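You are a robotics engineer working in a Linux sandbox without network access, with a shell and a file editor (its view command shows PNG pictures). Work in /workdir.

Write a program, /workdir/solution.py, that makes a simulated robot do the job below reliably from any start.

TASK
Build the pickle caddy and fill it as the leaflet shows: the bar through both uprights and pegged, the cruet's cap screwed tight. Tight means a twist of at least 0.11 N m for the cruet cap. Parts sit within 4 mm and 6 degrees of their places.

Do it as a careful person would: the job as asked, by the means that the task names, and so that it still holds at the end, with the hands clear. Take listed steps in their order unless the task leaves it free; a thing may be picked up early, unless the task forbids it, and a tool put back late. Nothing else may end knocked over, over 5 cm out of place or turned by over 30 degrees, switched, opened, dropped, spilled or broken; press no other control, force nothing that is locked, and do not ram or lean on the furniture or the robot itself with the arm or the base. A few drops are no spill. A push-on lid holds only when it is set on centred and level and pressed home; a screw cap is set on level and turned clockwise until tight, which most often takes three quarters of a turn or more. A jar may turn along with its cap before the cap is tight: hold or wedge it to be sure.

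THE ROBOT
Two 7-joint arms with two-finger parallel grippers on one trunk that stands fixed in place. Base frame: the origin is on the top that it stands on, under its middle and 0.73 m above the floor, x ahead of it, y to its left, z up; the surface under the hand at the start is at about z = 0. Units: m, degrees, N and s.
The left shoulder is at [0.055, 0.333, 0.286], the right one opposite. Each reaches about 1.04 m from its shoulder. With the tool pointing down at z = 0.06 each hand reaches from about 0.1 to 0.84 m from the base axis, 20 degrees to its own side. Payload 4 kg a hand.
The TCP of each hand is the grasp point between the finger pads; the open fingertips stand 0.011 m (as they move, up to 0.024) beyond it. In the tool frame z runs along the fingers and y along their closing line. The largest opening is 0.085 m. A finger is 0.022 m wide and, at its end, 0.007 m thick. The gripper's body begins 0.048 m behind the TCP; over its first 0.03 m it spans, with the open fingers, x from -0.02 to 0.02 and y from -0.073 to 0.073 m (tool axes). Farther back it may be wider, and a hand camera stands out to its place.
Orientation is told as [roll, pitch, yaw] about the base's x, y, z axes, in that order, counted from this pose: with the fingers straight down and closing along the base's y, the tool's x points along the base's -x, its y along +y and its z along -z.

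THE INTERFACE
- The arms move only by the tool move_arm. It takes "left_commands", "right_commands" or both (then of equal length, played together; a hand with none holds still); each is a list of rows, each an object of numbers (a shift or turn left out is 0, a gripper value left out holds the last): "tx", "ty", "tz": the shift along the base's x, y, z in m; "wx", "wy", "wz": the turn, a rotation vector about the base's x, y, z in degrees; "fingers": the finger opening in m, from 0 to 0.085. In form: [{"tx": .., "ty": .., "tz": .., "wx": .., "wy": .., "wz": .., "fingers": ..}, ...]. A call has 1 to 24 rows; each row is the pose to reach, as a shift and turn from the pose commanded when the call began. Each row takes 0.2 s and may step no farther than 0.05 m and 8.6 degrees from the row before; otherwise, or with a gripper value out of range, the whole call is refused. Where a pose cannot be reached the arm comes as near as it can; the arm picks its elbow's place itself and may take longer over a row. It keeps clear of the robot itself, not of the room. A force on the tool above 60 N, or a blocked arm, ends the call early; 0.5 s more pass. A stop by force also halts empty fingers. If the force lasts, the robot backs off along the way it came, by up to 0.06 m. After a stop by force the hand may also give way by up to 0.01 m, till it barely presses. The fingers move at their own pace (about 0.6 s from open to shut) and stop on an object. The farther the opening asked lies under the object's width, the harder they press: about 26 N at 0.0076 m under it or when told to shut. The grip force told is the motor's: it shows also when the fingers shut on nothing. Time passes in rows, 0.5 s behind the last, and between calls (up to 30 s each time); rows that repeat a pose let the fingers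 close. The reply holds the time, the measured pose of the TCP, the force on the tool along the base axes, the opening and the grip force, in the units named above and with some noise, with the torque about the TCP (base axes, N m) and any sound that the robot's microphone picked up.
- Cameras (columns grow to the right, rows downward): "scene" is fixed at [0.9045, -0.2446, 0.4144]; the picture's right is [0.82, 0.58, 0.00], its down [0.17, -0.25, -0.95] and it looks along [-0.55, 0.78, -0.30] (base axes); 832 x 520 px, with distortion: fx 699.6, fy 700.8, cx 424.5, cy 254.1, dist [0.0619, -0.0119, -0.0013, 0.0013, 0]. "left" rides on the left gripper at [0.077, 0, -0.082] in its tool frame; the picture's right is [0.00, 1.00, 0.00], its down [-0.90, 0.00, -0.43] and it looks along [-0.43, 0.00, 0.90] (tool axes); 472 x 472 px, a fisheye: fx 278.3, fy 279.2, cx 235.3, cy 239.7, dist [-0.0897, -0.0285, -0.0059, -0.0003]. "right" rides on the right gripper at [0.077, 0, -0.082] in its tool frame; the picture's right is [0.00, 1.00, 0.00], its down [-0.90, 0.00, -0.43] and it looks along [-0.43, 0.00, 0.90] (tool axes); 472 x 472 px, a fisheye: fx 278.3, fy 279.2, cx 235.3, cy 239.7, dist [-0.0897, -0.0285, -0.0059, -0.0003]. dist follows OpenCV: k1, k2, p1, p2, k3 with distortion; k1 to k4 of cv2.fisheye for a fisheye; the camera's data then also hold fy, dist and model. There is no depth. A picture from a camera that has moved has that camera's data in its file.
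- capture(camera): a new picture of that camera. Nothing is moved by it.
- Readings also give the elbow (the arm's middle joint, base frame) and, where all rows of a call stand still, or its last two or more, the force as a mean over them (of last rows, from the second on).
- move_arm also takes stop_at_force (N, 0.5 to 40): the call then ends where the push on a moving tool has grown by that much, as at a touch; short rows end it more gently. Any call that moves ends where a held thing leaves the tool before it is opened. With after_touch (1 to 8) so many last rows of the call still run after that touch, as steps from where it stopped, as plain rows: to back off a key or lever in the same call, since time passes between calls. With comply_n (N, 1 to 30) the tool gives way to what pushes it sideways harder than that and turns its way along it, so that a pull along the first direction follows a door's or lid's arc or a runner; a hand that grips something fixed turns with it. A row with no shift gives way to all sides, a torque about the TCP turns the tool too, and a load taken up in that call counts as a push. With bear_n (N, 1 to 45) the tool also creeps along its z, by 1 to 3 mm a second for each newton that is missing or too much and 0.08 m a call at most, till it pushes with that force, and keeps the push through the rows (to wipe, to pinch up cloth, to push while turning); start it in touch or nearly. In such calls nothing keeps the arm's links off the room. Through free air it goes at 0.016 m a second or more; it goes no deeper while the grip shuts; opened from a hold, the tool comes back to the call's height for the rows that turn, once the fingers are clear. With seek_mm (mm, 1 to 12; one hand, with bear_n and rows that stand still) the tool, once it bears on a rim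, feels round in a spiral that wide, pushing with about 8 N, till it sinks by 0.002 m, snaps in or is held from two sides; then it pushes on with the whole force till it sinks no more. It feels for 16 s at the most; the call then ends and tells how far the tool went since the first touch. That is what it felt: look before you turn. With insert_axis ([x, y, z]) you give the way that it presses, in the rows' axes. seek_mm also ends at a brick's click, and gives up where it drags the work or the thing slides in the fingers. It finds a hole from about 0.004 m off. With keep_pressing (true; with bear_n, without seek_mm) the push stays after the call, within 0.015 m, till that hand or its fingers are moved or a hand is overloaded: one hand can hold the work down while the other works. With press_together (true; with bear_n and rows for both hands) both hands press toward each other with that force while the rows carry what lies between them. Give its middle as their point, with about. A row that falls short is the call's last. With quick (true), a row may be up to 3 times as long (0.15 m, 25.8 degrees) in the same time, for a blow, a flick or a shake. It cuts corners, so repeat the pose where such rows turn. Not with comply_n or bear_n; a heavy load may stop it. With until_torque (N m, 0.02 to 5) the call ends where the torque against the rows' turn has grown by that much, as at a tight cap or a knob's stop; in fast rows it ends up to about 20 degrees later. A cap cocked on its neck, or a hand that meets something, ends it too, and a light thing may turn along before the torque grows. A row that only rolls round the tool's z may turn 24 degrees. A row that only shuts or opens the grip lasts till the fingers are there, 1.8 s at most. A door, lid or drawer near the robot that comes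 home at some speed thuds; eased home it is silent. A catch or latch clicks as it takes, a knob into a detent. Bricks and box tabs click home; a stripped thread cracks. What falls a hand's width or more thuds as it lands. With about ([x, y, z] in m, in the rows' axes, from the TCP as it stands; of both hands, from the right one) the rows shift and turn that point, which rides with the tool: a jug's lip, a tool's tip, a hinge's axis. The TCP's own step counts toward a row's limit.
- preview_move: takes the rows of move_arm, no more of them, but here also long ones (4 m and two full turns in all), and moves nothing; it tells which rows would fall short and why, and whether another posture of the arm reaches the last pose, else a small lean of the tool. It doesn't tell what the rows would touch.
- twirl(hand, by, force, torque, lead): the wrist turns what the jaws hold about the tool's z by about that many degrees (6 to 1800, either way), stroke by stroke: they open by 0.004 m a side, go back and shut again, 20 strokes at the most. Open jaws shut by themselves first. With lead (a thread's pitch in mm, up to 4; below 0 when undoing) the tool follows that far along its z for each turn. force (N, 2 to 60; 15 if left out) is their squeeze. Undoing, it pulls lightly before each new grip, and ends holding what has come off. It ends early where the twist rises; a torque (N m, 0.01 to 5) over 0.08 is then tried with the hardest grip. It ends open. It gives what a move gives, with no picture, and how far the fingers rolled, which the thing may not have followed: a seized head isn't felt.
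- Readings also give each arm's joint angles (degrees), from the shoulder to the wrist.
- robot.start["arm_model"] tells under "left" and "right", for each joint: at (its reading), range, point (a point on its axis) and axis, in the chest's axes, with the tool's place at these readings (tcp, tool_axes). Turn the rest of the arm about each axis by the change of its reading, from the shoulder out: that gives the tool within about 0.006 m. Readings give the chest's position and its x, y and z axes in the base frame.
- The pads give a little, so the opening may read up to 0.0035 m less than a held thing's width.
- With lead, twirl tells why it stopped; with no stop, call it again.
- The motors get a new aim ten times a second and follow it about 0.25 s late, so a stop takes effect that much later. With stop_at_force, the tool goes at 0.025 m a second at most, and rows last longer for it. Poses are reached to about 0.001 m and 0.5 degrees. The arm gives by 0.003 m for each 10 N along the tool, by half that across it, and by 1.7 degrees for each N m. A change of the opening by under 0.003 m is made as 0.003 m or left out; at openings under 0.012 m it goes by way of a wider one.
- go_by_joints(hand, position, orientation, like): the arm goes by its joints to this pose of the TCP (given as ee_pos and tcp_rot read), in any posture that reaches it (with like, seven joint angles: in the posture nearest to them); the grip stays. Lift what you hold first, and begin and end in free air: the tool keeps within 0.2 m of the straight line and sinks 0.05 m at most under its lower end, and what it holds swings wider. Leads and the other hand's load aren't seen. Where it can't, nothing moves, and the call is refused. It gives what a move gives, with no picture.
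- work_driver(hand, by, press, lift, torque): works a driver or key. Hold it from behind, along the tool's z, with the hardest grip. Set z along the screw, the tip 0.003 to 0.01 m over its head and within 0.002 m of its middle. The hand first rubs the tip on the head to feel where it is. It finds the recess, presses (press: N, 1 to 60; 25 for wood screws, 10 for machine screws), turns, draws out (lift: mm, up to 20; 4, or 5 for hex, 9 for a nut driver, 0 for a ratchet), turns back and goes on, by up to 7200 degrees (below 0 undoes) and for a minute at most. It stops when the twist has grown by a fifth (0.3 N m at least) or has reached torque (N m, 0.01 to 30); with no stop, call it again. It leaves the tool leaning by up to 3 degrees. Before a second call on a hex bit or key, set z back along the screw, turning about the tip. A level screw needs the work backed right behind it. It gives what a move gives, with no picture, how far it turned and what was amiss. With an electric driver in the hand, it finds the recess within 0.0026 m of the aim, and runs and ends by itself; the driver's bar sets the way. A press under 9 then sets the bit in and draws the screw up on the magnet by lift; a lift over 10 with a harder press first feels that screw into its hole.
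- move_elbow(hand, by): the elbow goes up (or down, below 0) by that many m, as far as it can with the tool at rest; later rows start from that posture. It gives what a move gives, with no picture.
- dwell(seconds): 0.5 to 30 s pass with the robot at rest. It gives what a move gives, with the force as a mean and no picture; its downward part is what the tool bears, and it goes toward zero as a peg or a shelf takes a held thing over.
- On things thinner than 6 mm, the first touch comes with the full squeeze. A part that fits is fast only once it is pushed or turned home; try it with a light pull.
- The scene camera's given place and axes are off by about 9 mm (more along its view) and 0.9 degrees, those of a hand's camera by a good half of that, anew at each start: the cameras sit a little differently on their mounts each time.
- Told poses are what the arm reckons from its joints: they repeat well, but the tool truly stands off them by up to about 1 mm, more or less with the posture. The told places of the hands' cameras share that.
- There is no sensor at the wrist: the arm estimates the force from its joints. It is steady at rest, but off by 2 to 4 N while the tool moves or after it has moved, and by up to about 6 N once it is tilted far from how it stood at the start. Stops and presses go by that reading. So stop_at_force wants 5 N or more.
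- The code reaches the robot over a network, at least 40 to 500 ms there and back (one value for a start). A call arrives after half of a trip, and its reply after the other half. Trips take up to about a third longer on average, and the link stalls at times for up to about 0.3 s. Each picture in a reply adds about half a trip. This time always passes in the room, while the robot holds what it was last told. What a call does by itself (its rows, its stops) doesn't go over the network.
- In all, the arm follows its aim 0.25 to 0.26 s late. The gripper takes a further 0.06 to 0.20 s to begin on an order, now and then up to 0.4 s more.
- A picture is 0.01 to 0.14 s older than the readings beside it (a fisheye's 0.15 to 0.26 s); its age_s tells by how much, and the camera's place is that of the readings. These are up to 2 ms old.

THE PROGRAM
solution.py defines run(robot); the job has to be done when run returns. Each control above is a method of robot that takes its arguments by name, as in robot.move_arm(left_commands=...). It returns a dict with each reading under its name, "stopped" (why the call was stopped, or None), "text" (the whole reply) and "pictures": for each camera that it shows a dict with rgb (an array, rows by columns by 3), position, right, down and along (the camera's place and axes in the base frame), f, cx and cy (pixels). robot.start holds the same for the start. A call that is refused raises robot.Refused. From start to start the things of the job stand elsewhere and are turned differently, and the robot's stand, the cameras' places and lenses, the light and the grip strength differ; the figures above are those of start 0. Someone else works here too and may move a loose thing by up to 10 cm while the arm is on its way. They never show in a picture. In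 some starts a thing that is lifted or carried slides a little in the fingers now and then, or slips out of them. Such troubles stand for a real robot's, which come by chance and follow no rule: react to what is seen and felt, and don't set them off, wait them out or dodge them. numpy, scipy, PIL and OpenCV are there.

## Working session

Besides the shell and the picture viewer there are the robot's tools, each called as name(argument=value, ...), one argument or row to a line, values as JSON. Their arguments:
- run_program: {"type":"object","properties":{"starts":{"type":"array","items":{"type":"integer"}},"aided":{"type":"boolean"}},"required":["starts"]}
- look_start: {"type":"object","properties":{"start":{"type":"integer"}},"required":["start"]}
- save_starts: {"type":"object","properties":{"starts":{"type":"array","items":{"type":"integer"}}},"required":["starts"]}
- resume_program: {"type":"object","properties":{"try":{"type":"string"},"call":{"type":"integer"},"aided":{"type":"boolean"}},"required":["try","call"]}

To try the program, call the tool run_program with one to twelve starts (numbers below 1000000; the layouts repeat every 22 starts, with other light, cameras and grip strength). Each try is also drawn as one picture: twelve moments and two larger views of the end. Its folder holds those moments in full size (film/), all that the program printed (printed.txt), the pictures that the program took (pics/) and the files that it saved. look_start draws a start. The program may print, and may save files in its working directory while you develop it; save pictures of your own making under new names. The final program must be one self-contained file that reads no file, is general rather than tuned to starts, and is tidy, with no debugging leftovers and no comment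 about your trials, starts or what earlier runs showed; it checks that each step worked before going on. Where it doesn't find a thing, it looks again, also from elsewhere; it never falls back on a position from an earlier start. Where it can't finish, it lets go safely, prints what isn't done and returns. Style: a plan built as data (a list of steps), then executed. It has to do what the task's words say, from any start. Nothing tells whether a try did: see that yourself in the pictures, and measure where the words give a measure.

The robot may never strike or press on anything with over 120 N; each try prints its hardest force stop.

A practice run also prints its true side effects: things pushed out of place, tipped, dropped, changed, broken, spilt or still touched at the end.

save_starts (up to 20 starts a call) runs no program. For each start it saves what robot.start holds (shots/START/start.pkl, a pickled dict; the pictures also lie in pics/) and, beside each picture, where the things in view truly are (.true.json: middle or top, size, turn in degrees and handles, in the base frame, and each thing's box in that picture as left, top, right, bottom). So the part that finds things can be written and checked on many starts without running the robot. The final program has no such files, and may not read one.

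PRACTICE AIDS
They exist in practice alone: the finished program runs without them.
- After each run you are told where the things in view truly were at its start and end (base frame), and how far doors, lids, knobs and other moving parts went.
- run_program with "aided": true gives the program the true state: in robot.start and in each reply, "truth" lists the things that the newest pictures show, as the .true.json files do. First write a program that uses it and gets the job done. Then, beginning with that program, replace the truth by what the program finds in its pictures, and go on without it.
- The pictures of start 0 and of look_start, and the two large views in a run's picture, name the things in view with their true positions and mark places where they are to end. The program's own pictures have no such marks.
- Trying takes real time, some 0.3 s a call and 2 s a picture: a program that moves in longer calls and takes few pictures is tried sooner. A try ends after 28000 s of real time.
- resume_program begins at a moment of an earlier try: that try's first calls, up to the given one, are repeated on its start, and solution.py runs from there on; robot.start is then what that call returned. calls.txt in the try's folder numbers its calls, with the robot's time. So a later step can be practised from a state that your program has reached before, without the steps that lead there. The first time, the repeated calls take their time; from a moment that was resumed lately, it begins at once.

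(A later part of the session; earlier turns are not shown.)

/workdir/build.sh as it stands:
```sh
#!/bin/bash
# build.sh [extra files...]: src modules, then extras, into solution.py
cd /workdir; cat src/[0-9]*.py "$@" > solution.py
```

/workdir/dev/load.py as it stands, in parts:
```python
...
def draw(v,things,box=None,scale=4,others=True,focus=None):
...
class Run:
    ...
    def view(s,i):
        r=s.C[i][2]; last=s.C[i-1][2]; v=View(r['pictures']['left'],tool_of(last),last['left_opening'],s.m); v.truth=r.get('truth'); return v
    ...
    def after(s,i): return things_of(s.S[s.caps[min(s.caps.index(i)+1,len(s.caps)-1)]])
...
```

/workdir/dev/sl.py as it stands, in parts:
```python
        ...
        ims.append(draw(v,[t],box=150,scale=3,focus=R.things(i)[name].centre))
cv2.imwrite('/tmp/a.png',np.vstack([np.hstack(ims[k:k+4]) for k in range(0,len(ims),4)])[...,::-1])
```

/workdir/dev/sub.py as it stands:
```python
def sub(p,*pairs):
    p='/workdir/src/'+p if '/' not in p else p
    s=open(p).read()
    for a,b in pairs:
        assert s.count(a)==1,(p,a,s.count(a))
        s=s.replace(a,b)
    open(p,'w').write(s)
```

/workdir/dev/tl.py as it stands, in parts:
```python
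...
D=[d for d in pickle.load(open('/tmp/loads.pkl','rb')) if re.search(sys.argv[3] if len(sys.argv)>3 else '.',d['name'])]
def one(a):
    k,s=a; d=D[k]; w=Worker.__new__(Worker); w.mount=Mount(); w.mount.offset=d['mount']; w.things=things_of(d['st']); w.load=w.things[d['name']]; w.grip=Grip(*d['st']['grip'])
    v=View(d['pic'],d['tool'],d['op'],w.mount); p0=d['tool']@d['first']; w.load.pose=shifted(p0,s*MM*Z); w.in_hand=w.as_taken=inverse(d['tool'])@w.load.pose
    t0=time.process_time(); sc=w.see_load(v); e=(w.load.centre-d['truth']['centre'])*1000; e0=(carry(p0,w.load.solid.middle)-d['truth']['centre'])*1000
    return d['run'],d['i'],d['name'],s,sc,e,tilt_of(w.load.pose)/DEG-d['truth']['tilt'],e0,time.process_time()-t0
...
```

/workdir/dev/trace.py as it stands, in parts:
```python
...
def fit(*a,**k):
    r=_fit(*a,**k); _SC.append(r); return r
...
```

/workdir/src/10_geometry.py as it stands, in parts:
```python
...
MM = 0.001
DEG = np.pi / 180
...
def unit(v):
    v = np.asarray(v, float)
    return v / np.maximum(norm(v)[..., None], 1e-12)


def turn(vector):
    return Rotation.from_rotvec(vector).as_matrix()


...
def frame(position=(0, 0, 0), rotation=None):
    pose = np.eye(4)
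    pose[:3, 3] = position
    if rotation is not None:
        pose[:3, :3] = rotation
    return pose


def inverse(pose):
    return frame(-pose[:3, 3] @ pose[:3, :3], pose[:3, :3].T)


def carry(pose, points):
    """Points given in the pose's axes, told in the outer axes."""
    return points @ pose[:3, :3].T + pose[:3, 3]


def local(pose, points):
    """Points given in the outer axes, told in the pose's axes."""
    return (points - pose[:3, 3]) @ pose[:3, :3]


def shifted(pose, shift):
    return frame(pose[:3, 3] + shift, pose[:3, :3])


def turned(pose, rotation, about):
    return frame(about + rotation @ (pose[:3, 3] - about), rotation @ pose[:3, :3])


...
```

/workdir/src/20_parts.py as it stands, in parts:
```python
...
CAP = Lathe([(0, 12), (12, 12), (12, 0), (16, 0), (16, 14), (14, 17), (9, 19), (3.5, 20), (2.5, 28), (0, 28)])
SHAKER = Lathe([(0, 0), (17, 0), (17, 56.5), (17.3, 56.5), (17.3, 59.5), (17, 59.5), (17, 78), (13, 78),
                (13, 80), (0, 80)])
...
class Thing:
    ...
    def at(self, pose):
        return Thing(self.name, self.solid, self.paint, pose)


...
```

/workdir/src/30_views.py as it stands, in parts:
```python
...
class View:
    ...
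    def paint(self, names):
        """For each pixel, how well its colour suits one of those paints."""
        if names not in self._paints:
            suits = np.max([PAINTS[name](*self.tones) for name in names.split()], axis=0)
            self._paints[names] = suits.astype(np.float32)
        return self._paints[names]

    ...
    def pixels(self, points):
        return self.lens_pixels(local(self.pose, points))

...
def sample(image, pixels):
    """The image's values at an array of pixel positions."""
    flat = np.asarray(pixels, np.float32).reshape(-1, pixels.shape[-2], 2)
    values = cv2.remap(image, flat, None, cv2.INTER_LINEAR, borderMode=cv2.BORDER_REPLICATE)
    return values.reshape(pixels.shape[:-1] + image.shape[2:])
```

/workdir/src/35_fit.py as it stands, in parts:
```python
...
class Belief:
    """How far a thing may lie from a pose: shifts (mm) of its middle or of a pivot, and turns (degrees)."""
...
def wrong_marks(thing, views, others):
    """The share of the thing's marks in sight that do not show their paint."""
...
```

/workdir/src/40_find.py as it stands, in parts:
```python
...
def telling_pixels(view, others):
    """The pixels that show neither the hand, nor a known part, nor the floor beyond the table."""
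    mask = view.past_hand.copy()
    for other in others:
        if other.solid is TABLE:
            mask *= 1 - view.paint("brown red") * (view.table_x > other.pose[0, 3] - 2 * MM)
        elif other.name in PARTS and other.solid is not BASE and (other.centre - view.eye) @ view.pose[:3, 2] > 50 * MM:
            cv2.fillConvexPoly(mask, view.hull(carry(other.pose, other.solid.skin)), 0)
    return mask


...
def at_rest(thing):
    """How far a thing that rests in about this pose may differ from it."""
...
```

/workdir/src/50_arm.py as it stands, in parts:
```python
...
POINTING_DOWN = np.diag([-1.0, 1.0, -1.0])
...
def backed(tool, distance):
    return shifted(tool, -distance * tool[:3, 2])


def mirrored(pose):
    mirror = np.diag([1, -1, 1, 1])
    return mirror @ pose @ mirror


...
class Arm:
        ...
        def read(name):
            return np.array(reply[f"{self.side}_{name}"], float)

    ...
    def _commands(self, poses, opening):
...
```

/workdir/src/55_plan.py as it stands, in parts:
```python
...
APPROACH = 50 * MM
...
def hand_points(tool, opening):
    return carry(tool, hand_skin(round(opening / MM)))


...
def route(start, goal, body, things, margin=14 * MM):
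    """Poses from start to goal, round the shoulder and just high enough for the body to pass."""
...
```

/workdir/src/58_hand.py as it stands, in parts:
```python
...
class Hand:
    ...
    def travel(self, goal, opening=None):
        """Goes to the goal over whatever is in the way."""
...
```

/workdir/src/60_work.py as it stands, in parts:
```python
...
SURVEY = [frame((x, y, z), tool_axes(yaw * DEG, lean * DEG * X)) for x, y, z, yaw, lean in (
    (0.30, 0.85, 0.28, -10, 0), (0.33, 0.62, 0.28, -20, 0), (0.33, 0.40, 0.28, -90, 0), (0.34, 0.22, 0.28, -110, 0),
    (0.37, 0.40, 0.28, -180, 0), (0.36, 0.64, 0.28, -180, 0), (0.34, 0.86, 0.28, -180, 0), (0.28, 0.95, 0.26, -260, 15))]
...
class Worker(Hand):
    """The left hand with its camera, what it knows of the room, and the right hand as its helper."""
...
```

```bash
cat /tmp/bash_jobs.1000/25b9fb50d8f8/stdout /tmp/bash_jobs.1000/25b9fb50d8f8/stderr
```

```text
371
slide 0.0 upright 2/47(0.9) crock 1/58(1.0) lid 3/71(0.9) cruet 1/29(0.9) cap 6/34(1.0) shaker 1/33(0.8) bar 2/18(1.7) peg 7/78(1.2) cpu 0.46
    023_start2 51 upright 1 0.12 [  4.7 -42.9  22.2] dT-39 prior [  4.8 -43.6  22.2]
    024_start11 51 upright 1 0.63 [-0.3  0.9  4.7] dT-1 prior [-0.2  0.3  4.7]
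    023_start5 148 blue crock 0.56 [ 0.6 -0.9 -2.7] dT7 prior [-1.9  2.1  3.3]
    023_start13 198 blue lid 0.72 [-2.7 -0.4 -1.7] dT1 prior [-1.  -0.2 -1.7]
    023_start7 168 white lid 0.64 [-0.3  0.9 -1. ] dT6 prior [ 0.6  0.3 -2.6]
    024_start14 170 white lid 0.60 [-0.4  0.   0.7] dT8 prior [ 0.8 -0.5 -0.5]
    023_start13 224 cruet 0.45 [-2.7 -0.4 -0.2] dT0 prior [-1.1 -0.7 -0.2]
    023_start12 269 cap 0.49 [-1.7 -1.7  3.4] dT9 prior [-1.9 -1.5  3.7]
    023_start6 273 cap 0.62 [ 0.3  0.3 -1. ] dT7 prior [ 0.6  0.6 -0.3]
    023_start9 253 cap 0.61 [-0.7  0.8 -0.8] dT6 prior [-0.4  0.5 -0.8]
    024_start12 289 cap 0.56 [ 2.   8.1 -1.3] dT0 prior [ 0.5  0.5 -1.4]
    024_start6 282 cap 0.61 [-0.4  1.4 -0.9] dT5 prior [-0.7  0.2 -0.8]
    024_start8 258 cap 0.64 [-1.2 -1.5 -2.5] dT8 prior [-0.7 -0.6 -0.5]
    024_start6 552 shaker 0.49 [-1.9  1.9  0.2] dT-1 prior [-0.5  1.   0.2]
    023_start0 460 bar 0.87 [ 0.2 -2.6 -0.3] dT1 prior [-1.3 -1.  -0.3]
    024_start5 470 bar 0.83 [ 0.7 -2.7  0.4] dT0 prior [ 0.3 -1.1  0.4]
    023_start8 574 peg 1 0.68 [ -5.4   0.5 -14.6] dT8 prior [-1.   0.1  1.3]
    023_start9 547 peg 1 0.66 [-2.8 -0.8 -1. ] dT4 prior [-1.   0.3  0.1]
    024_start14 549 peg 1 0.68 [-4.7 -0.3 -8.4] dT10 prior [ 0.6 -0.7 -0.1]
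    024_start5 612 peg 2 0.37 [-14.8 -17.5   0.8] dT0 prior [-14.2 -16.2   0.8]
    024_start5 632 peg 2 0.33 [ 18.1 -14.4  -0.2] dT-0 prior [ 17.7 -14.4  -0.2]
    024_start5 693 peg 2 0.70 [1.2 0.2 3.4] dT6 prior [ 0.6  0.8 -0.1]
    024_start5 774 peg 2 0.67 [1.2 0.3 2.9] dT6 prior [ 0.6  1.  -0.2]
slide 5.0 upright 1/47(0.8) crock 2/58(1.0) lid 11/71(0.9) cruet 9/29(1.0) cap 17/34(0.7) shaker 10/33(1.0) bar 4/18(1.2) peg 50/78(1.8) cpu 0.88
slide 10.0 upright 1/47(0.8) crock 6/58(1.1) lid 3/71(0.9) cruet 8/29(1.0) cap 11/34(0.8) shaker 5/33(1.1) bar 1/18(1.2) peg 23/78(1.4) cpu 1.12
slide 16.0 upright 14/47(0.9) crock 26/58(1.0) lid 1/71(0.9) cruet 13/29(0.7) cap 3/34(0.8) shaker 4/33(0.9) bar 2/18(1.3) peg 16/78(1.1) cpu 1.07

real	11m32.495s
user	22m14.727s
sys	0m9.588s
```

```bash
cd /workdir/dev && cat > v1.py <<'E'
def see_load(self, view):
        load, tool, others = self.load, view.tool, self.others(self.load)
        taken = tool @ self.as_taken
        pinch, closing = carry(taken, np.multiply(self.grip.point, MM)), tool[:3, 1]
        across = unit(np.cross(closing, Z))
        axes = np.column_stack([across, closing, np.cross(across, closing)])

        def trial(slide, swung):
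            pose = shifted(turned(taken, turn(swung * DEG * closing), pinch), -slide * MM * Z)
            shifts = (0.03, 1, 3) if slide else (ACROSS, 1, 0.03)
            thing, belief = load.at(pose), Belief(pose, shifts, (0.03, 3 if swung else SW, 0.1), axes, pinch)
            score = fit(thing, [view], belief, others, (5, 3, 2, 2))
            return score - 0.1 * bool(slide) - 0.2 * bool(swung), thing.pose

        score, pose = trial(0, 0)
        for enough, ways in ((0.6, itertools.product((3, 7, 11, 15, 19, 24), [0])), (0.35, itertools.product((0, 4, 10), (-6, 6, -14, 14)))):
            if score < enough:
                score, pose = max([(score, pose)] + [trial(*way) for way in ways], key=lambda result: result[0])
        load.pose, self.in_hand = pose, inverse(tool) @ pose
        return score
Worker.see_load=see_load
ACROSS=float(os.environ.get('AC',1.0)); SW=float(os.environ.get('SW',0.03))
E
sed -i 's/^def one(a):/D=D[::int(os.environ.get("EV",1))]\ndef one(a):/' tl.py
export OMP_NUM_THREADS=1 OPENBLAS_NUM_THREADS=1; time python3 tl.py v1.py 0; time EV=3 python3 tl.py v1.py 5,10,16
```

```text
slide 0.0 upright 2/47(0.9) crock 1/58(1.0) lid 1/71(0.9) cruet 1/29(0.9) cap 4/34(0.9) shaker 1/33(0.8) bar 1/18(1.3) peg 2/78(1.0) cpu 0.19
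    023_start2 51 upright 1 0.05 [  4.7 -42.9  22.2] dT-39 prior [  4.8 -43.6  22.2]
    024_start11 51 upright 1 0.63 [-0.3  0.9  4.7] dT-1 prior [-0.2  0.3  4.7]
    023_start3 101 white crock 0.50 [ 0.6 -1.2 -1.1] dT-4 prior [-0.3 -1.   6.2]
    023_start13 198 blue lid 0.72 [-2.6 -0.4 -1.7] dT1 prior [-1.  -0.2 -1.7]
    023_start13 224 cruet 0.39 [-2.6 -0.4 -0.2] dT0 prior [-1.1 -0.7 -0.2]
    023_start12 269 cap 0.37 [-2.  -2.2  3.7] dT-0 prior [-1.9 -1.5  3.7]
    023_start6 273 cap 0.49 [ 0.1  1.1 -0.3] dT5 prior [ 0.6  0.6 -0.3]
    023_start9 253 cap 0.59 [-0.6  0.8 -0.8] dT6 prior [-0.4  0.5 -0.8]
    024_start6 282 cap 0.56 [-0.4  1.4 -0.9] dT5 prior [-0.7  0.2 -0.8]
    024_start6 552 shaker 0.49 [-1.8  1.9  0.2] dT-1 prior [-0.5  1.   0.2]
    024_start5 470 bar 0.83 [ 0.7 -2.7  0.4] dT0 prior [ 0.3 -1.1  0.4]
    024_start5 612 peg 2 0.36 [-14.8 -17.5   0.8] dT0 prior [-14.2 -16.2   0.8]
    024_start5 632 peg 2 0.28 [ 18.1 -14.4  -0.2] dT-0 prior [ 17.7 -14.4  -0.2]
slide 5.0 upright 1/15(0.7) crock 1/21(1.0) lid 2/25(0.8) cap 2/16(0.7) bar 2/9(1.2) shaker 2/7(1.3) cruet 1/6(0.8) peg 21/25(1.4) cpu 0.36
slide 10.0 upright 1/15(0.7) crock 1/21(1.0) lid 0/25(0.8) cap 2/16(0.7) bar 1/9(1.2) shaker 0/7(1.1) cruet 1/6(0.8) peg 8/25(1.0) cpu 0.42
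slide 16.0 upright 1/15(0.7) crock 1/21(1.0) lid 0/25(0.8) cap 2/16(0.7) bar 1/9(1.2) shaker 0/7(1.2) cruet 2/6(0.8) peg 5/25(0.9) cpu 0.38
real	0m41.069s
user	1m16.892s
sys	0m2.353s

real	1m17.749s
user	2m31.435s
sys	0m0.535s
```

```bash
cd /workdir && grep -n "LOCATE\|TAKE\|SEE_LOAD\|SET_RIGHT\|TROUBLE" runs/024_start5/log.txt | awk -F: '$1>850' | sed -n 1,26p | cut -c1-170; echo; awk '/==== STEP shaker/,/==== DONE shaker/' runs/024_start6/log.txt | grep "LOCATE\|TAKE.*cost\|SEE_LOAD\|SET_RIGHT\|TROUBLE" | cut -c1-150; echo; grep -B14 -A3 -m1 "TROUBLE" runs/024_start10/log.txt | grep -v "dwel\|capt" | cut -c1-220
```

```text
851:LOCATE 0.45 peg 2 (298.3 847.9 15.7) T89.9 err(-13.7 -18.1 -0.3) trueT90 yawerr-55.6 sc(47 28 19 30 21 18) cpu1
852:SET_RIGHT peg 2
853:TAKE peg 2 cost21.1 grip[0, 0, 40] tilt0 roll14>-74
860:TAKE peg 2 (298.4 847.9 15.8) T89.8 err(-13.6 -18.1 -0.2) trueT90 yawerr-65.0 sc(46 46) cpu0
865:SEE_LOAD 0.33 peg 2 (302.1 847.6 39.8) T90.0 err(18.1 -14.4 -0.2) trueT90 yawerr-38.7 inhand(-40.5 0.2 22.9)(57.3 -0.2 0.3) sc(11 7 8 7 7 9) cpu1
876:LOCATE 0.66 peg 2 (284.4 861.8 15.5) T90.1 err(0.4 -1.2 -0.5) trueT90 yawerr-29.1 sc(45 66 18 31 8 20) cpu1
877:SET_RIGHT peg 2
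878:TAKE peg 2 cost21.8 grip[0, 0, 40] tilt0 roll105>17
885:TAKE peg 2 (284.2 861.8 15.3) T89.8 err(0.2 -1.2 -0.7) trueT90 yawerr-60.5 sc(78 66) cpu0
890:SEE_LOAD 0.69 peg 2 (277.3 866.2 39.5) T89.7 err(-0.7 -1.8 -0.5) trueT90 yawerr16.5 inhand(-41.8 0.4 23.1)(57.3 0.1 -0.2) sc(69 66) cpu0
901:LOCATE 0.67 peg 2 (278.9 868.4 15.4) T89.7 err(-0.1 -0.6 -0.6) trueT90 yawerr44.0 sc(67 20 69) cpu0
902:SET_RIGHT peg 2
903:TAKE peg 2 cost21.1 grip[0, 0, 40] tilt0 roll17>-72
910:TAKE peg 2 (278.9 868.4 15.3) T89.2 err(-0.1 -0.6 -0.7) trueT90 yawerr36.7 sc(75 70) cpu0
915:SEE_LOAD 0.45 peg 2 (283.7 867.6 40.2) T89.9 err(1.7 -0.4 0.2) trueT91 yawerr-80.0 inhand(-40.6 0.0 22.1)(57.3 -0.1 0.3) sc(17 10 14 8 16 7) cpu1
920:!!!! TROUBLE the peg 2 could not be set right
930:LOCATE 0.61 peg 2 (281.6 868.4 15.7) T89.8 err(0.6 -0.6 -0.3) trueT90 yawerr-89.7 sc(61 28 34 34 9 16) cpu1
931:SET_RIGHT peg 2
932:TAKE peg 2 cost21.8 grip[0, 0, 40] tilt0 roll109>18
939:TAKE peg 2 (281.3 868.3 15.7) T89.6 err(0.3 -0.7 -0.3) trueT90 yawerr-69.3 sc(76 60) cpu0
944:SEE_LOAD 0.70 peg 2 (283.2 872.2 44.4) T95.7 err(1.2 0.2 3.4) trueT90 yawerr-59.8 inhand(40.1 0.6 15.1)(-57.0 -0.1 6.1) sc(39 25 28 25 30 26) cpu0
955:LOCATE 0.67 peg 2 (282.0 870.8 15.6) T90.1 err(0.0 -0.2 -0.4) trueT90 yawerr-47.1 sc(67 17 67) cpu0
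956:SET_RIGHT peg 2
957:TAKE peg 2 cost21.2 grip[0, 0, 40] tilt0 roll18>-73
964:TAKE peg 2 (282.0 870.7 15.5) T90.2 err(0.0 -0.3 -0.5) trueT90 yawerr-80.2 sc(74 69) cpu0
969:SEE_LOAD 0.66 peg 2 (278.8 871.8 40.6) T89.9 err(0.8 -1.2 -0.4) trueT90 yawerr-12.6 inhand(39.3 0.1 21.8)(-57.3 -0.2 -0.1) sc(64 66) cpu0

LOCATE 0.54 shaker (399.6 1077.4 17.2) T90.0 err(-0.4 1.4 0.2) trueT90 sc(8 6 8 5 9 11) cpu3
SET_RIGHT shaker
TAKE shaker cost18.6 grip[0, 0, 62] tilt31 roll-33>-83
SEE_LOAD 0.49 shaker (338.0 924.8 54.3) T90.6 err(-0.0 0.8 0.3) trueT91 inhand(-54.1 0.0 -13.6)(49.5 0.1 28.9) sc(23 34 32 43 31 16) cpu1
LOCATE 0.67 shaker (337.6 926.8 29.3) T90.0 err(-0.4 1.8 0.3) trueT90 sc(67 45 45 66 28 69) cpu1
SET_RIGHT shaker
TAKE shaker cost12.5 grip[0, 0, 62] tilt0 roll111>20
SEE_LOAD 0.60 shaker (337.6 932.3 54.7) T90.1 err(-1.4 -0.7 -0.3) trueT90 inhand(62.1 -0.5 17.0)(-57.3 -0.0 0.0) sc(60 38) cpu0
LOCATE 0.71 shaker (342.7 930.9 29.2) T90.0 err(0.7 1.9 0.2) trueT90 sc(71 70 70 71 16 71) cpu0
SET_RIGHT shaker
TAKE shaker cost16.8 grip[0, 0, 62] tilt0 roll19>-160
SEE_LOAD 0.49 shaker (337.2 932.2 55.1) T90.2 err(-0.8 0.2 0.1) trueT90 inhand(-62.5 0.8 17.0)(57.3 0.1 -0.0) sc(21 16 15 19 18 12) cpu1
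LOCATE 0.72 shaker (338.7 932.5 29.2) T90.0 err(0.7 1.5 0.2) trueT90 sc(71 72 72 71 15 72) cpu1
SET_RIGHT shaker
TAKE shaker cost16.8 grip[0, 0, 62] tilt0 roll19>-160
SEE_LOAD 0.58 shaker (338.7 932.6 53.7) T90.2 err(-0.3 0.6 0.7) trueT90 inhand(-62.8 0.1 17.7)(57.3 0.3 -0.0) sc(12 12 21 11 21 15) cpu1
!!!! TROUBLE the shaker could not be set right
LOCATE 0.66 shaker (338.4 932.6 29.2) T90.0 err(1.4 1.6 0.2) trueT90 sc(66 65 66 66 15 70) cpu1
SET_RIGHT shaker
TAKE shaker cost16.8 grip[0, 0, 62] tilt0 roll18>-160
SEE_LOAD 0.49 shaker (337.0 932.6 54.4) T89.5 err(-1.0 0.6 0.4) trueT91 inhand(-62.0 0.9 17.7)(57.3 -0.1 -0.3) sc(21 16 17 18 19 10) cpu1
LOCATE 0.69 shaker (339.9 932.7 29.2) T90.0 err(0.9 1.7 0.2) trueT90 sc(69 70 70 69 13 69) cpu0
SET_RIGHT shaker
TAKE shaker cost16.8 grip[0, 0, 62] tilt0 roll19>-160
SEE_LOAD 0.58 shaker (338.7 933.4 54.6) T90.0 err(-0.3 1.4 0.6) trueT90 inhand(-63.6 0.9 16.9)(57.3 -0.2 -0.2) sc(13 15 19 15 21 17) cpu1
LOCATE 0.67 shaker (337.8 932.0 29.2) T90.0 err(-0.2 1.0 0.2) trueT90 sc(69 67 66 69 15 65) cpu1
SET_RIGHT shaker
TAKE shaker cost11.1 grip[0, 0, 62] tilt45 roll31>89
SEE_LOAD 0.49 shaker (332.1 928.9 76.2) T0.2 err(-1.9 1.9 0.2) trueT1 inhand(42.5 0.7 62.8)(-40.5 0.1 -40.5) sc(28 31 32 30 24 30) cpu1
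LOCATE 0.72 shaker (336.0 926.9 52.0) T0.0 err(-0.0 0.9 0.0) trueT0 sc(15 11 16 15 68 74) cpu1
TAKE shaker cost0.3 grip[0, 0, 66] tilt0 roll12>44
SEE_LOAD 0.48 shaker (443.4 723.0 84.4) T0.4 err(0.4 1.0 0.4) trueT0 inhand(-0.1 -0.1 77.4)(0.1 -0.2 -57.3) sc(12 36 28 36 27 12) cpu1

  #276 move 6  t428 (240.1 488.9 117.3) (17.9 3.9 -169.6) F(0.9 -0.2 0.3) T(0.08 0.21 -0.08) op55.6 (-58 18 3 132 -22 43 69) 
LOCATE 0.79 cap (252.7 460.6 26.0) T0.0 err(-0.3 0.6 -0.0) trueT0 sc(79 30 31 45 44 79) cpu1
SET_RIGHT cap
TAKE cap cost6.0 grip[0, 0, 9] tilt10 roll1>5
  #279 move 6  t436 (263.1 467.0 91.3) (0.0 -10.0 -148.2) F(0.3 0.9 0.3) T(-0.02 0.07 0.09) op50.4 (-16 23 23 132 -12 38 17) 
  #282 move 1  t438 (261.7 464.7 80.4) (0.0 -10.0 -151.1) F(0.7 1.1 0.7) T(-0.02 0.10 0.11) op50.4 (-16 24 22 133 -13 35 19) 
  #283 move 8 stop_a=8 t441 (256.4 462.4 41.4) (0.0 -10.0 -151.1) F(-0.2 0.7 -0.4) T(-0.05 -0.01 0.17) op50.4 (-20 30 17 136 -18 26 24) 
  #284 move 1  t442 (256.4 462.4 41.6) (0.0 -10.0 -151.1) F(-0.2 0.7 -0.5) T(-0.05 0.00 0.17) op31.9 (-20 30 17 136 -18 26 24) 
TAKE cap (252.8 460.5 26.0) T0.0 err(-0.2 0.5 -0.0) trueT0 sc(68 73) cpu0
  #285 move 4  t444 (255.9 462.4 65.7) (0.1 -10.0 -151.1) F(-0.7 0.8 0.2) T(-0.11 0.02 0.08) op22.5 (-18 26 20 135 -14 31 21) 
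!!!! TROUBLE the cap slipped out of the fingers
RECOVER 
  #286 move 3  t444 (255.9 462.5 65.5) (0.1 -10.0 -151.1) F(-0.8 0.6 0.4) T(-0.08 0.02 0.08) op23.9 (-18 26 20 135 -14 31 21) ['stopped in row 1 (left hand): the held thing left the tool; the commanded pose is now the me
FIND_STRAYS set()
```

```bash
cd /workdir && for s in 1 18 3; do grep -B9 -A12 "no longer where" runs/024_start$s/log.txt | grep "LOCATE\|TAKE\|TROUBLE\|FIND_REST" | cut -c1-150; echo; done
```

```text
LOCATE 0.61 bar (225.3 698.0 20.0) T0.0 err(0.3 -2.0 -0.0) trueT0 yawerr0.2 sc(59 62 45 45 55 55) cpu2
TAKE bar cost1.9 grip[24, 0, 0] tilt0 roll-27>-57
!!!! TROUBLE the bar is no longer where it was
LOCATE 0.62 bar (249.5 781.4 20.0) T0.0 err(-0.5 -0.6 -0.0) trueT0 yawerr-0.4 sc(7 6 51 53 63 63) cpu1

LOCATE 0.55 bar (214.4 664.3 20.0) T0.0 err(-0.6 -0.7 -0.0) trueT0 yawerr-0.1 sc(56 62 55 56 38 39) cpu1
TAKE bar cost2.2 grip[24, 0, 0] tilt0 roll-26>-84
!!!! TROUBLE the bar is no longer where it was
LOCATE 0.77 bar (197.5 730.3 20.0) T0.0 err(0.5 0.3 -0.0) trueT0 yawerr0.3 sc(18 18 78 79 61 62) cpu1

LOCATE 0.76 blue lid (195.8 839.9 25.0) T0.0 err(0.8 -0.1 0.0) trueT0 sc(76 71 84) cpu1
TAKE blue lid cost0.3 grip[0, 0, 20] tilt0 roll-4>0
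!!!! TROUBLE the blue lid is no longer where it was
LOCATE 0.10 blue lid (195.8 839.9 25.0) T0.0 err(-11.2 49.9 0.0) trueT0 sc(0 0 0 0 0 0) cpu1
```

```bash
cd /workdir && cat dev/mkres.py; cat > /tmp/ex.py <<'E'
def _exp(w,R):
    h=w.helper; arm=h.arm
    def P(x,y,z,r,p,yw): return mirrored(frame(np.array([x,y,z])*MM,Rotation.from_euler('xyz',(r,p,yw),degrees=True).as_matrix()@POINTING_DOWN))
    w.travel(SURVEY[0])
    for take in (P(156,352.7,29,0,-10,174),P(159.8,352.6,28.4,0,32.1,-11),P(156,297,29,0,-10,174),P(161,352,29,0,-20,174)):
        way=route(arm.pose,backed(take,APPROACH),hand_points(frame(),0.05),[])
        for rows in (way[1:-1:4]+[way[-1],take],):
            r=R.preview_move(**arm._commands(rows,0.05)); print(len(rows),{k:v for k,v in r.items() if k!='text'}); print(r['text']); print('--')
E
python3 dev/mkres.py 024_start3 cap cap /tmp/ex.py
```

```text
"""mkres.py RUN STEPNAME [laststep] [extra.py]: builds solution.py that goes on from that step of that run; prints the call number"""
import sys,pickle,glob,subprocess,numpy as np
def states(run):
    f=open(sorted(glob.glob(f'/workdir/runs/{run}*/states.pkl'))[0],'rb'); out={}
    while True:
        try: k,v=pickle.load(f); out[k]=v
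        except EOFError: return out
def plain(x):
    if isinstance(x,np.ndarray): return np.round(x,7).tolist()
    if isinstance(x,dict): return {k:plain(v) for k,v in x.items()}
    if isinstance(x,(tuple,list)): return tuple(plain(v) for v in x)
    if isinstance(x,np.generic): return x.item()
    return x
run,name=sys.argv[1:3]; last=sys.argv[3] if len(sys.argv)>3 else 'peg 2'
S=states(run); k=[k for k in S if isinstance(k,tuple) and k[1]==name][0]
open('/workdir/dev/_res.py','w').write(f'''
_ST={plain(S[k])!r}
def _main(robot):
    if robot.start['t']<1: return _run(robot)
    w=Worker(robot); _restore(w,_ST)
    if '_exp' in globals(): return _exp(w,robot)
    for step in PLAN:
        if step.part not in w.seats or step.part=={name!r}:
            if not carry_out(w,step): break
        if step.part=={last!r}: break
    if 'peg 2' in w.seats: print('review',[s.part for s in review(w)])
    w.withdraw()
''')
subprocess.run(['/workdir/build.sh','dev/trace.py','dev/_res.py']+sys.argv[4:]); print('call',k[2])
call 271
```

resume_program(
  try="024_start3",
  call=271,
  aided=true,
)

```text
start 3: the program ran to its end; ended at 512 s after 5 calls; force stops 0; side effects: none; picture: runs/025_start3/film.png
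truly, at the start (base frame, m): caddy base middle [0.358, 0.597, 0.024], turned 3.0 degrees; white pickle crock middle [0.483, 0.415, 0.035], turned -168.0 degrees; blue pickle crock middle [0.275, 0.785, 0.038], turned 90.0 degrees; soy cruet middle [0.368, 0.216, 0.037], turned 124.0 degrees; chilli shaker middle [0.299, 0.719, 0.052], turned 33.0 degrees; caddy upright middle [0.39, 0.4, 0.085], turned 90.0 degrees; locking peg middle [0.42, 0.31, 0.038], turned 90.0 degrees; caddy upright middle [0.39, 0.8, 0.085], turned 90.0 degrees; locking peg middle [0.42, 0.89, 0.038], turned 90.0 degrees; carrying bar middle [0.21, 0.6, 0.02], turned 90.0 degrees; white crock lid middle [0.233, 0.274, 0.025], turned 94.0 degrees; blue crock lid middle [0.195, 0.84, 0.025], turned 79.0 degrees; cruet cap middle [0.152, 0.353, 0.014], turned 93.0 degrees; pickle caddy leaflet middle [0.045, 0.675, 0.133], turned 90.0 degrees; black board middle [0.32, 0.6, 0.015], turned 90.0 degrees; teal t-shirt middle [0.278, -0.14, 0.022], its own corners (two of the hem, then the upper outer ends) [[0.329, -0.117, 0.003], [0.274, -0.146, 0.002], [0.246, -0.078, 0.001], [0.322, -0.255, 0.002]], the middle of its top edge [0.233, -0.175, 0.002], 22% lying open
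truly, at the end (base frame, m): caddy base middle [0.358, 0.597, 0.024], turned 3.0 degrees; white pickle crock middle [0.326, 0.56, 0.044], turned -122.0 degrees; blue pickle crock middle [0.397, 0.565, 0.044], turned 30.0 degrees; soy cruet middle [0.32, 0.632, 0.055], turned 173.0 degrees; chilli shaker middle [0.299, 0.719, 0.052], turned 33.0 degrees; caddy upright middle [0.27, 0.591, 0.091], turned 3.0 degrees; locking peg middle [0.42, 0.31, 0.038], turned 90.0 degrees; caddy upright middle [0.447, 0.602, 0.091], turned 3.0 degrees; locking peg middle [0.42, 0.89, 0.038], turned 90.0 degrees; carrying bar middle [0.21, 0.6, 0.02], turned 90.0 degrees; white crock lid middle [0.325, 0.56, 0.077], turned -178.0 degrees; blue crock lid middle [0.397, 0.565, 0.077], turned 58.0 degrees; cruet cap middle [0.152, 0.353, 0.014], turned 93.0 degrees; teal t-shirt middle [0.278, -0.14, 0.022], its own corners (two of the hem, then the upper outer ends) [[0.329, -0.117, 0.003], [0.274, -0.146, 0.002], [0.246, -0.078, 0.001], [0.322, -0.255, 0.002]], the middle of its top edge [0.233, -0.175, 0.002], 22% lying open; pickle caddy leaflet middle [0.045, 0.675, 0.133], turned 90.0 degrees; black board middle [0.32, 0.6, 0.015], turned 90.0 degrees
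ntre': [0.326, 0.56, 0.044], 'size': [0.056, 0.056, 0.052], 'yaw': -122.0, 'tilt': 0, 'foot_top_z': [0.018, 0.07]}, {'name': 'blue pickle crock', 'centre': [0.397, 0.565, 0.044], 'size': [0.056, 0.056, 0.052], 'yaw': 30.0, 'tilt': 0, 'foot_top_z': [0.018, 0.07]}, {'name': 'soy cruet', 'centre': [0.32, 0.632, 0.055], 'size': [0.046, 0.046, 0.074], 'yaw': 173.0, 'tilt': 0, 'foot_top_z': [0.018, 0.092]}, {'name': 'chilli shaker', 'centre': [0.299, 0.719, 0.052], 'size': [0.034, 0.034, 0.08], 'yaw': 33.0, 'tilt': 0, 'foot_top_z': [0.012, 0.092]}, {'name': 'caddy upright', 'centre': [0.27, 0.591, 0.091], 'size': [0.01, 0.056, 0.146], 'yaw': 3.0, 'tilt': 0, 'foot_top_z': [0.018, 0.164]}, {'name': 'locking peg', 'centre': [0.42, 0.31, 0.038], 'size': [0.007, 0.024, 0.052], 'yaw': 90.0, 'tilt': 0, 'foot_top_z': [0.012, 0.064]}, {'name': 'caddy upright', 'centre': [0.447, 0.602, 0.091], 'size': [0.01, 0.056, 0.146], 'yaw': 3.0, 'tilt': 0, 'foot_top_z': [0.018, 0.164]}, {'name': 'locking peg', 'centre': [0.42, 0.89, 0.038], 'size': [0.007, 0.024, 0.052], 'yaw': 90.0, 'tilt': 0, 'foot_top_z': [0.012, 0.064]}, {'name': 'carrying bar', 'centre': [0.21, 0.6, 0.02], 'size': [0.25, 0.016, 0.016], 'yaw': 90.0, 'tilt': 0, 'foot_top_z': [0.012, 0.028]}, {'name': 'white crock lid', 'centre': [0.325, 0.56, 0.077], 'size': [0.056, 0.056, 0.026], 'yaw': -178.0, 'tilt': 0, 'foot_top_z': [0.064, 0.09]}, {'name': 'blue crock lid', 'centre': [0.397, 0.565, 0.077], 'size': [0.056, 0.056, 0.026], 'yaw': 58.0, 'tilt': 0, 'foot_top_z': [0.064, 0.09]}, {'name': 'cruet cap', 'centre': [0.152, 0.353, 0.014], 'size': [0.032, 0.032, 0.028], 'yaw': 93.0, 'tilt': 0, 'foot_top_z': [0.0, 0.028]}, {'name': 'teal t-shirt', 'centre': [0.278, -0.14, 0.022], 'corners': [[0.389, -0.122, 0.015], [0.275, -0.045, 0.017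], [0.172, -0.171, 0.01], [0.334, -0.256, 0.005]], 'top_z': 0.065, 'own_corners': [[0.329, -0.117, 0.003], [0.274, -0.146, 0.002], [0.246, -0.078, 0.001], [0.322, -0.255, 0.002]], 'lies_open': 0.22, 'neck': [0.233, -0.175, 0.002]}, {'name': 'pickle caddy leaflet', 'centre': [0.045, 0.675, 0.133], 'size': [0.42, 0.193, 0.265], 'yaw': 90.0, 'tilt': 0, 'foot_top_z': [0.0, 0.265]}, {'name': 'black board', 'centre': [0.32, 0.6, 0.015], 'size': [0.72, 0.3, 0.03], 'yaw': 90.0, 'tilt': 0, 'foot_top_z': [0.0, 0.03]}], 'pictures': {}}
right hand would fall short: row 10 (row 10: the arm would meet the other arm; short by 0.038 m and 208.0 degrees; another posture of the arm reaches the last pose)
--
```

```bash
cd /workdir && grep -v "^[0-9]* {" runs/025_start3/printed.txt | cut -c1-400; grep "^[0-9]* {" runs/025_start3/printed.txt | cut -c1-80; grep "^  #" runs/025_start3/log.txt | cut -c1-200
```

```text
right hand would fall short: row 10, 11 (row 10: the arm would meet the other arm; short by 0.036 m and 219.0 degrees; no clear posture reaches the last pose from here; it does with the tool turned by [11.0, 9.0, -2.0] degrees about the base axes)
--
every row is in reach
--
right hand would fall short: row 9 (row 9: the arm would meet the robot's body; short by 0.053 m and 212.0 degrees; another posture of the arm reaches the last pose)
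--
right hand would fall short: row 10 (row 10: the arm would meet the other arm; short by 0.038 m and 208.0 degrees; another posture of the arm reaches the last pose)
--
11 {'stopped': None, 'right hand would fall short': 'row 10, 11 (row 10: the arm
11 {'stopped': None, 'every row is in reach': '', 'truth': [{'name': 'caddy base
10 {'stopped': None, 'right hand would fall short': "row 9 (row 9: the arm would
11 {'stopped': None, 'right hand would fall short': 'row 10 (row 10: the arm wou
  #1 move 15  t510 (299.7 850.1 280.3) (0.0 0.0 -10.0) F(-0.1 0.9 -0.6) T(0.06 -0.07 -0.03) op54.7 (-49 40 37 58 -23 88 -90) 
  #2 prev
  #3 prev
  #4 prev
  #5 prev
```

```bash
cd /workdir/dev && export OMP_NUM_THREADS=1 OPENBLAS_NUM_THREADS=1 && awk '/==== STEP shaker/,/==== DONE shaker/' ../runs/024_start6/log.txt | grep -B1 "LOCATE" | grep capt | awk '{print $1}' | tr -d '#' | tr '\n' ' ' > /tmp/ids; cat /tmp/ids; python3 - <<'E'
from load import *
R=Run('024_start6'); ids=[int(x) for x in open('/tmp/ids').read().split()][1:7]; ims=[]
for i in ids:
    t=R.after(i)['shaker']; print(i,np.round(t.pose[:3,2],2))
    a=R.caps[R.caps.index(i)-1]
    for j in (a,i):
        v=R.view(j); im=draw(v,[t],box=130,scale=2); 
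        p=(v.pixels(carry(t.pose,80*MM*Z))-v.pixels(t.centre))*2+130; cv2.circle(im,tuple(p.astype(int)),5,(255,0,255),1); ims.append(im)
        print('  wrong %.2f'%wrong_marks(t,[v],[]),'flip %.2f'%wrong_marks(t.at(t.pose@frame(80*MM*Z,turn(np.pi*X))),[v],[]))
cv2.imwrite('/tmp/a.png',np.vstack([np.hstack(ims[k:k+6]) for k in range(0,len(ims),6)])[...,::-1])
E
```

```text
420 441 461 481 502 522 542 562 441 [-0.71  0.7   0.  ]
  wrong 0.00 flip 0.00
  wrong 0.00 flip 0.54
461 [0.71 0.7  0.  ]
  wrong 0.00 flip 0.00
  wrong 0.00 flip 0.00
481 [0.7  0.71 0.  ]
  wrong 0.00 flip 0.00
  wrong 0.00 flip 0.48
502 [0.7  0.72 0.  ]
  wrong 0.00 flip 0.00
  wrong 0.00 flip 0.00
522 [0.7  0.71 0.  ]
  wrong 0.00 flip 0.00
  wrong 0.00 flip 0.00
542 [-0.71 -0.71  0.  ]
  wrong 0.00 flip 0.00
  wrong 0.00 flip 0.65
```

View /tmp/a.png

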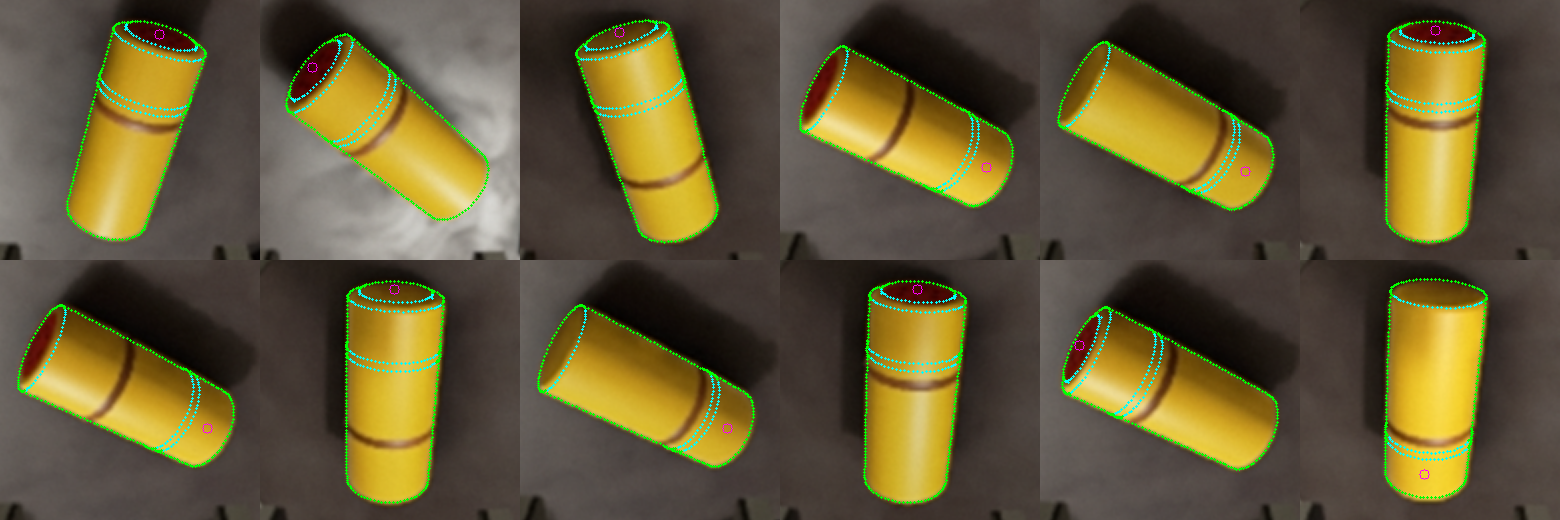

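```bash
cd /workdir/dev && export OMP_NUM_THREADS=1 OPENBLAS_NUM_THREADS=1 && python3 - <<'E'
from load import *
R=Run('024_start6')
for i in (441,481,542):
    t=R.after(i)['shaker']
    for j in (R.caps[R.caps.index(i)-1],i):
        v=R.view(j); eye=local(t.pose,v.eye); out=unit(eye*[1,1,0]); zs=np.arange(44,62,1.0)
        px=v.pixels(carry(t.pose,out*17*MM+zs[:,None]*MM*Z))
        print(j,' '.join('%d:%.0f'%(z,9*y) for z,y in zip(zs,sample(v.paint('yellow'),px))),'| brown',np.round(sample(v.paint('brown red'),px).max(),2), [np.round(sample(x,px)[np.argmin(sample(v.paint('yellow'),px))],2) for x in v.tones])
E
```

```text
438 44:5 45:5 46:5 47:5 48:2 49:0 50:0 51:0 52:0 53:3 54:6 55:8 56:9 57:9 58:9 59:9 60:9 61:9 | brown 0.0 [np.float32(30.76), np.float32(0.39), np.float32(1.15)]
441 44:6 45:6 46:6 47:5 48:2 49:0 50:0 51:0 52:2 53:6 54:7 55:9 56:9 57:9 58:9 59:9 60:9 61:9 | brown 0.35 [np.float32(37.35), np.float32(0.53), np.float32(1.1)]
478 44:9 45:9 46:9 47:9 48:9 49:9 50:9 51:5 52:7 53:9 54:9 55:9 56:9 57:9 58:9 59:9 60:9 61:9 | brown 0.38 [np.float32(32.89), np.float32(0.78), np.float32(0.75)]
481 44:1 45:0 46:0 47:0 48:0 49:0 50:0 51:0 52:0 53:0 54:0 55:2 56:3 57:3 58:4 59:4 60:5 61:5 | brown 0.45 [np.float32(45.72), np.float32(0.57), np.float32(1.32)]
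539 44:9 45:9 46:9 47:9 48:9 49:9 50:8 51:3 52:4 53:9 54:9 55:9 56:9 57:9 58:9 59:9 60:9 61:9 | brown 0.67 [np.float32(30.66), np.float32(0.84), np.float32(0.59)]
542 44:9 45:9 46:9 47:9 48:9 49:6 50:2 51:0 52:0 53:2 54:5 55:7 56:9 57:9 58:9 59:9 60:9 61:9 | brown 0.0 [np.float32(37.33), np.float32(0.56), np.float32(1.16)]
```

```bash
cd /workdir/dev && export OMP_NUM_THREADS=1 OPENBLAS_NUM_THREADS=1 && python3 - <<'E'
from sub import sub
sub('20_parts.py',("(17, 56.5), (17.3, 56.5), (17.3, 59.5), (17, 59.5)","(17, 49.5), (17.3, 49.5), (17.3, 52.5), (17, 52.5)"))
E
python3 - <<'E'
from load import *
import re
for run in ('024_start6','023_start6','024_start1','024_start10','023_start1'):
    R=Run(run); L=open(glob.glob(f'/workdir/runs/{run}/log.txt')[0]).read().split('\n')
    for a,b in zip(L,L[1:]):
        if b.startswith('LOCATE') and 'shaker' in b and 'trueT90' in b:
            i=int(a.split()[0][1:]); T=R.after(i); t=T['shaker']; V=[R.view(j) for j in (R.caps[R.caps.index(i)-1],i)]; O=[x for x in T.values() if x is not t]
            out=[]
            for p in (t.pose,t.pose@frame(80*MM*Z,turn(np.pi*X))):
                u=t.at(p); out.append('%.2f-%.2f'%(fit(u,V,at_rest(u),O),0.25*wrong_marks(u,V,O)))
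            print(run,i,out)
E
```

```text
024_start6 420 ['0.65-0.02', '0.56-0.24']
024_start6 441 ['0.71-0.00', '0.66-0.18']
024_start6 461 ['0.72-0.00', '0.75-0.00']
024_start6 481 ['0.77-0.00', '0.71-0.16']
024_start6 502 ['0.66-0.00', '0.70-0.00']
024_start6 522 ['0.75-0.00', '0.70-0.16']
024_start6 542 ['0.72-0.00', '0.69-0.12']
023_start6 422 ['0.69-0.00', '0.75-0.00']
024_start1 446 ['0.78-0.00', '0.69-0.00']
024_start1 466 ['0.76-0.00', '0.70-0.18']
024_start1 486 ['0.77-0.00', '0.72-0.21']
024_start10 497 ['0.70-0.00', '0.64-0.23']
024_start10 517 ['0.73-0.00', '0.68-0.13']
024_start10 537 ['0.74-0.01', '0.71-0.19']
023_start1 417 ['0.80-0.00', '0.73-0.00']
023_start1 437 ['0.71-0.00', '0.64-0.00']
023_start1 457 ['0.80-0.00', '0.74-0.00']
```

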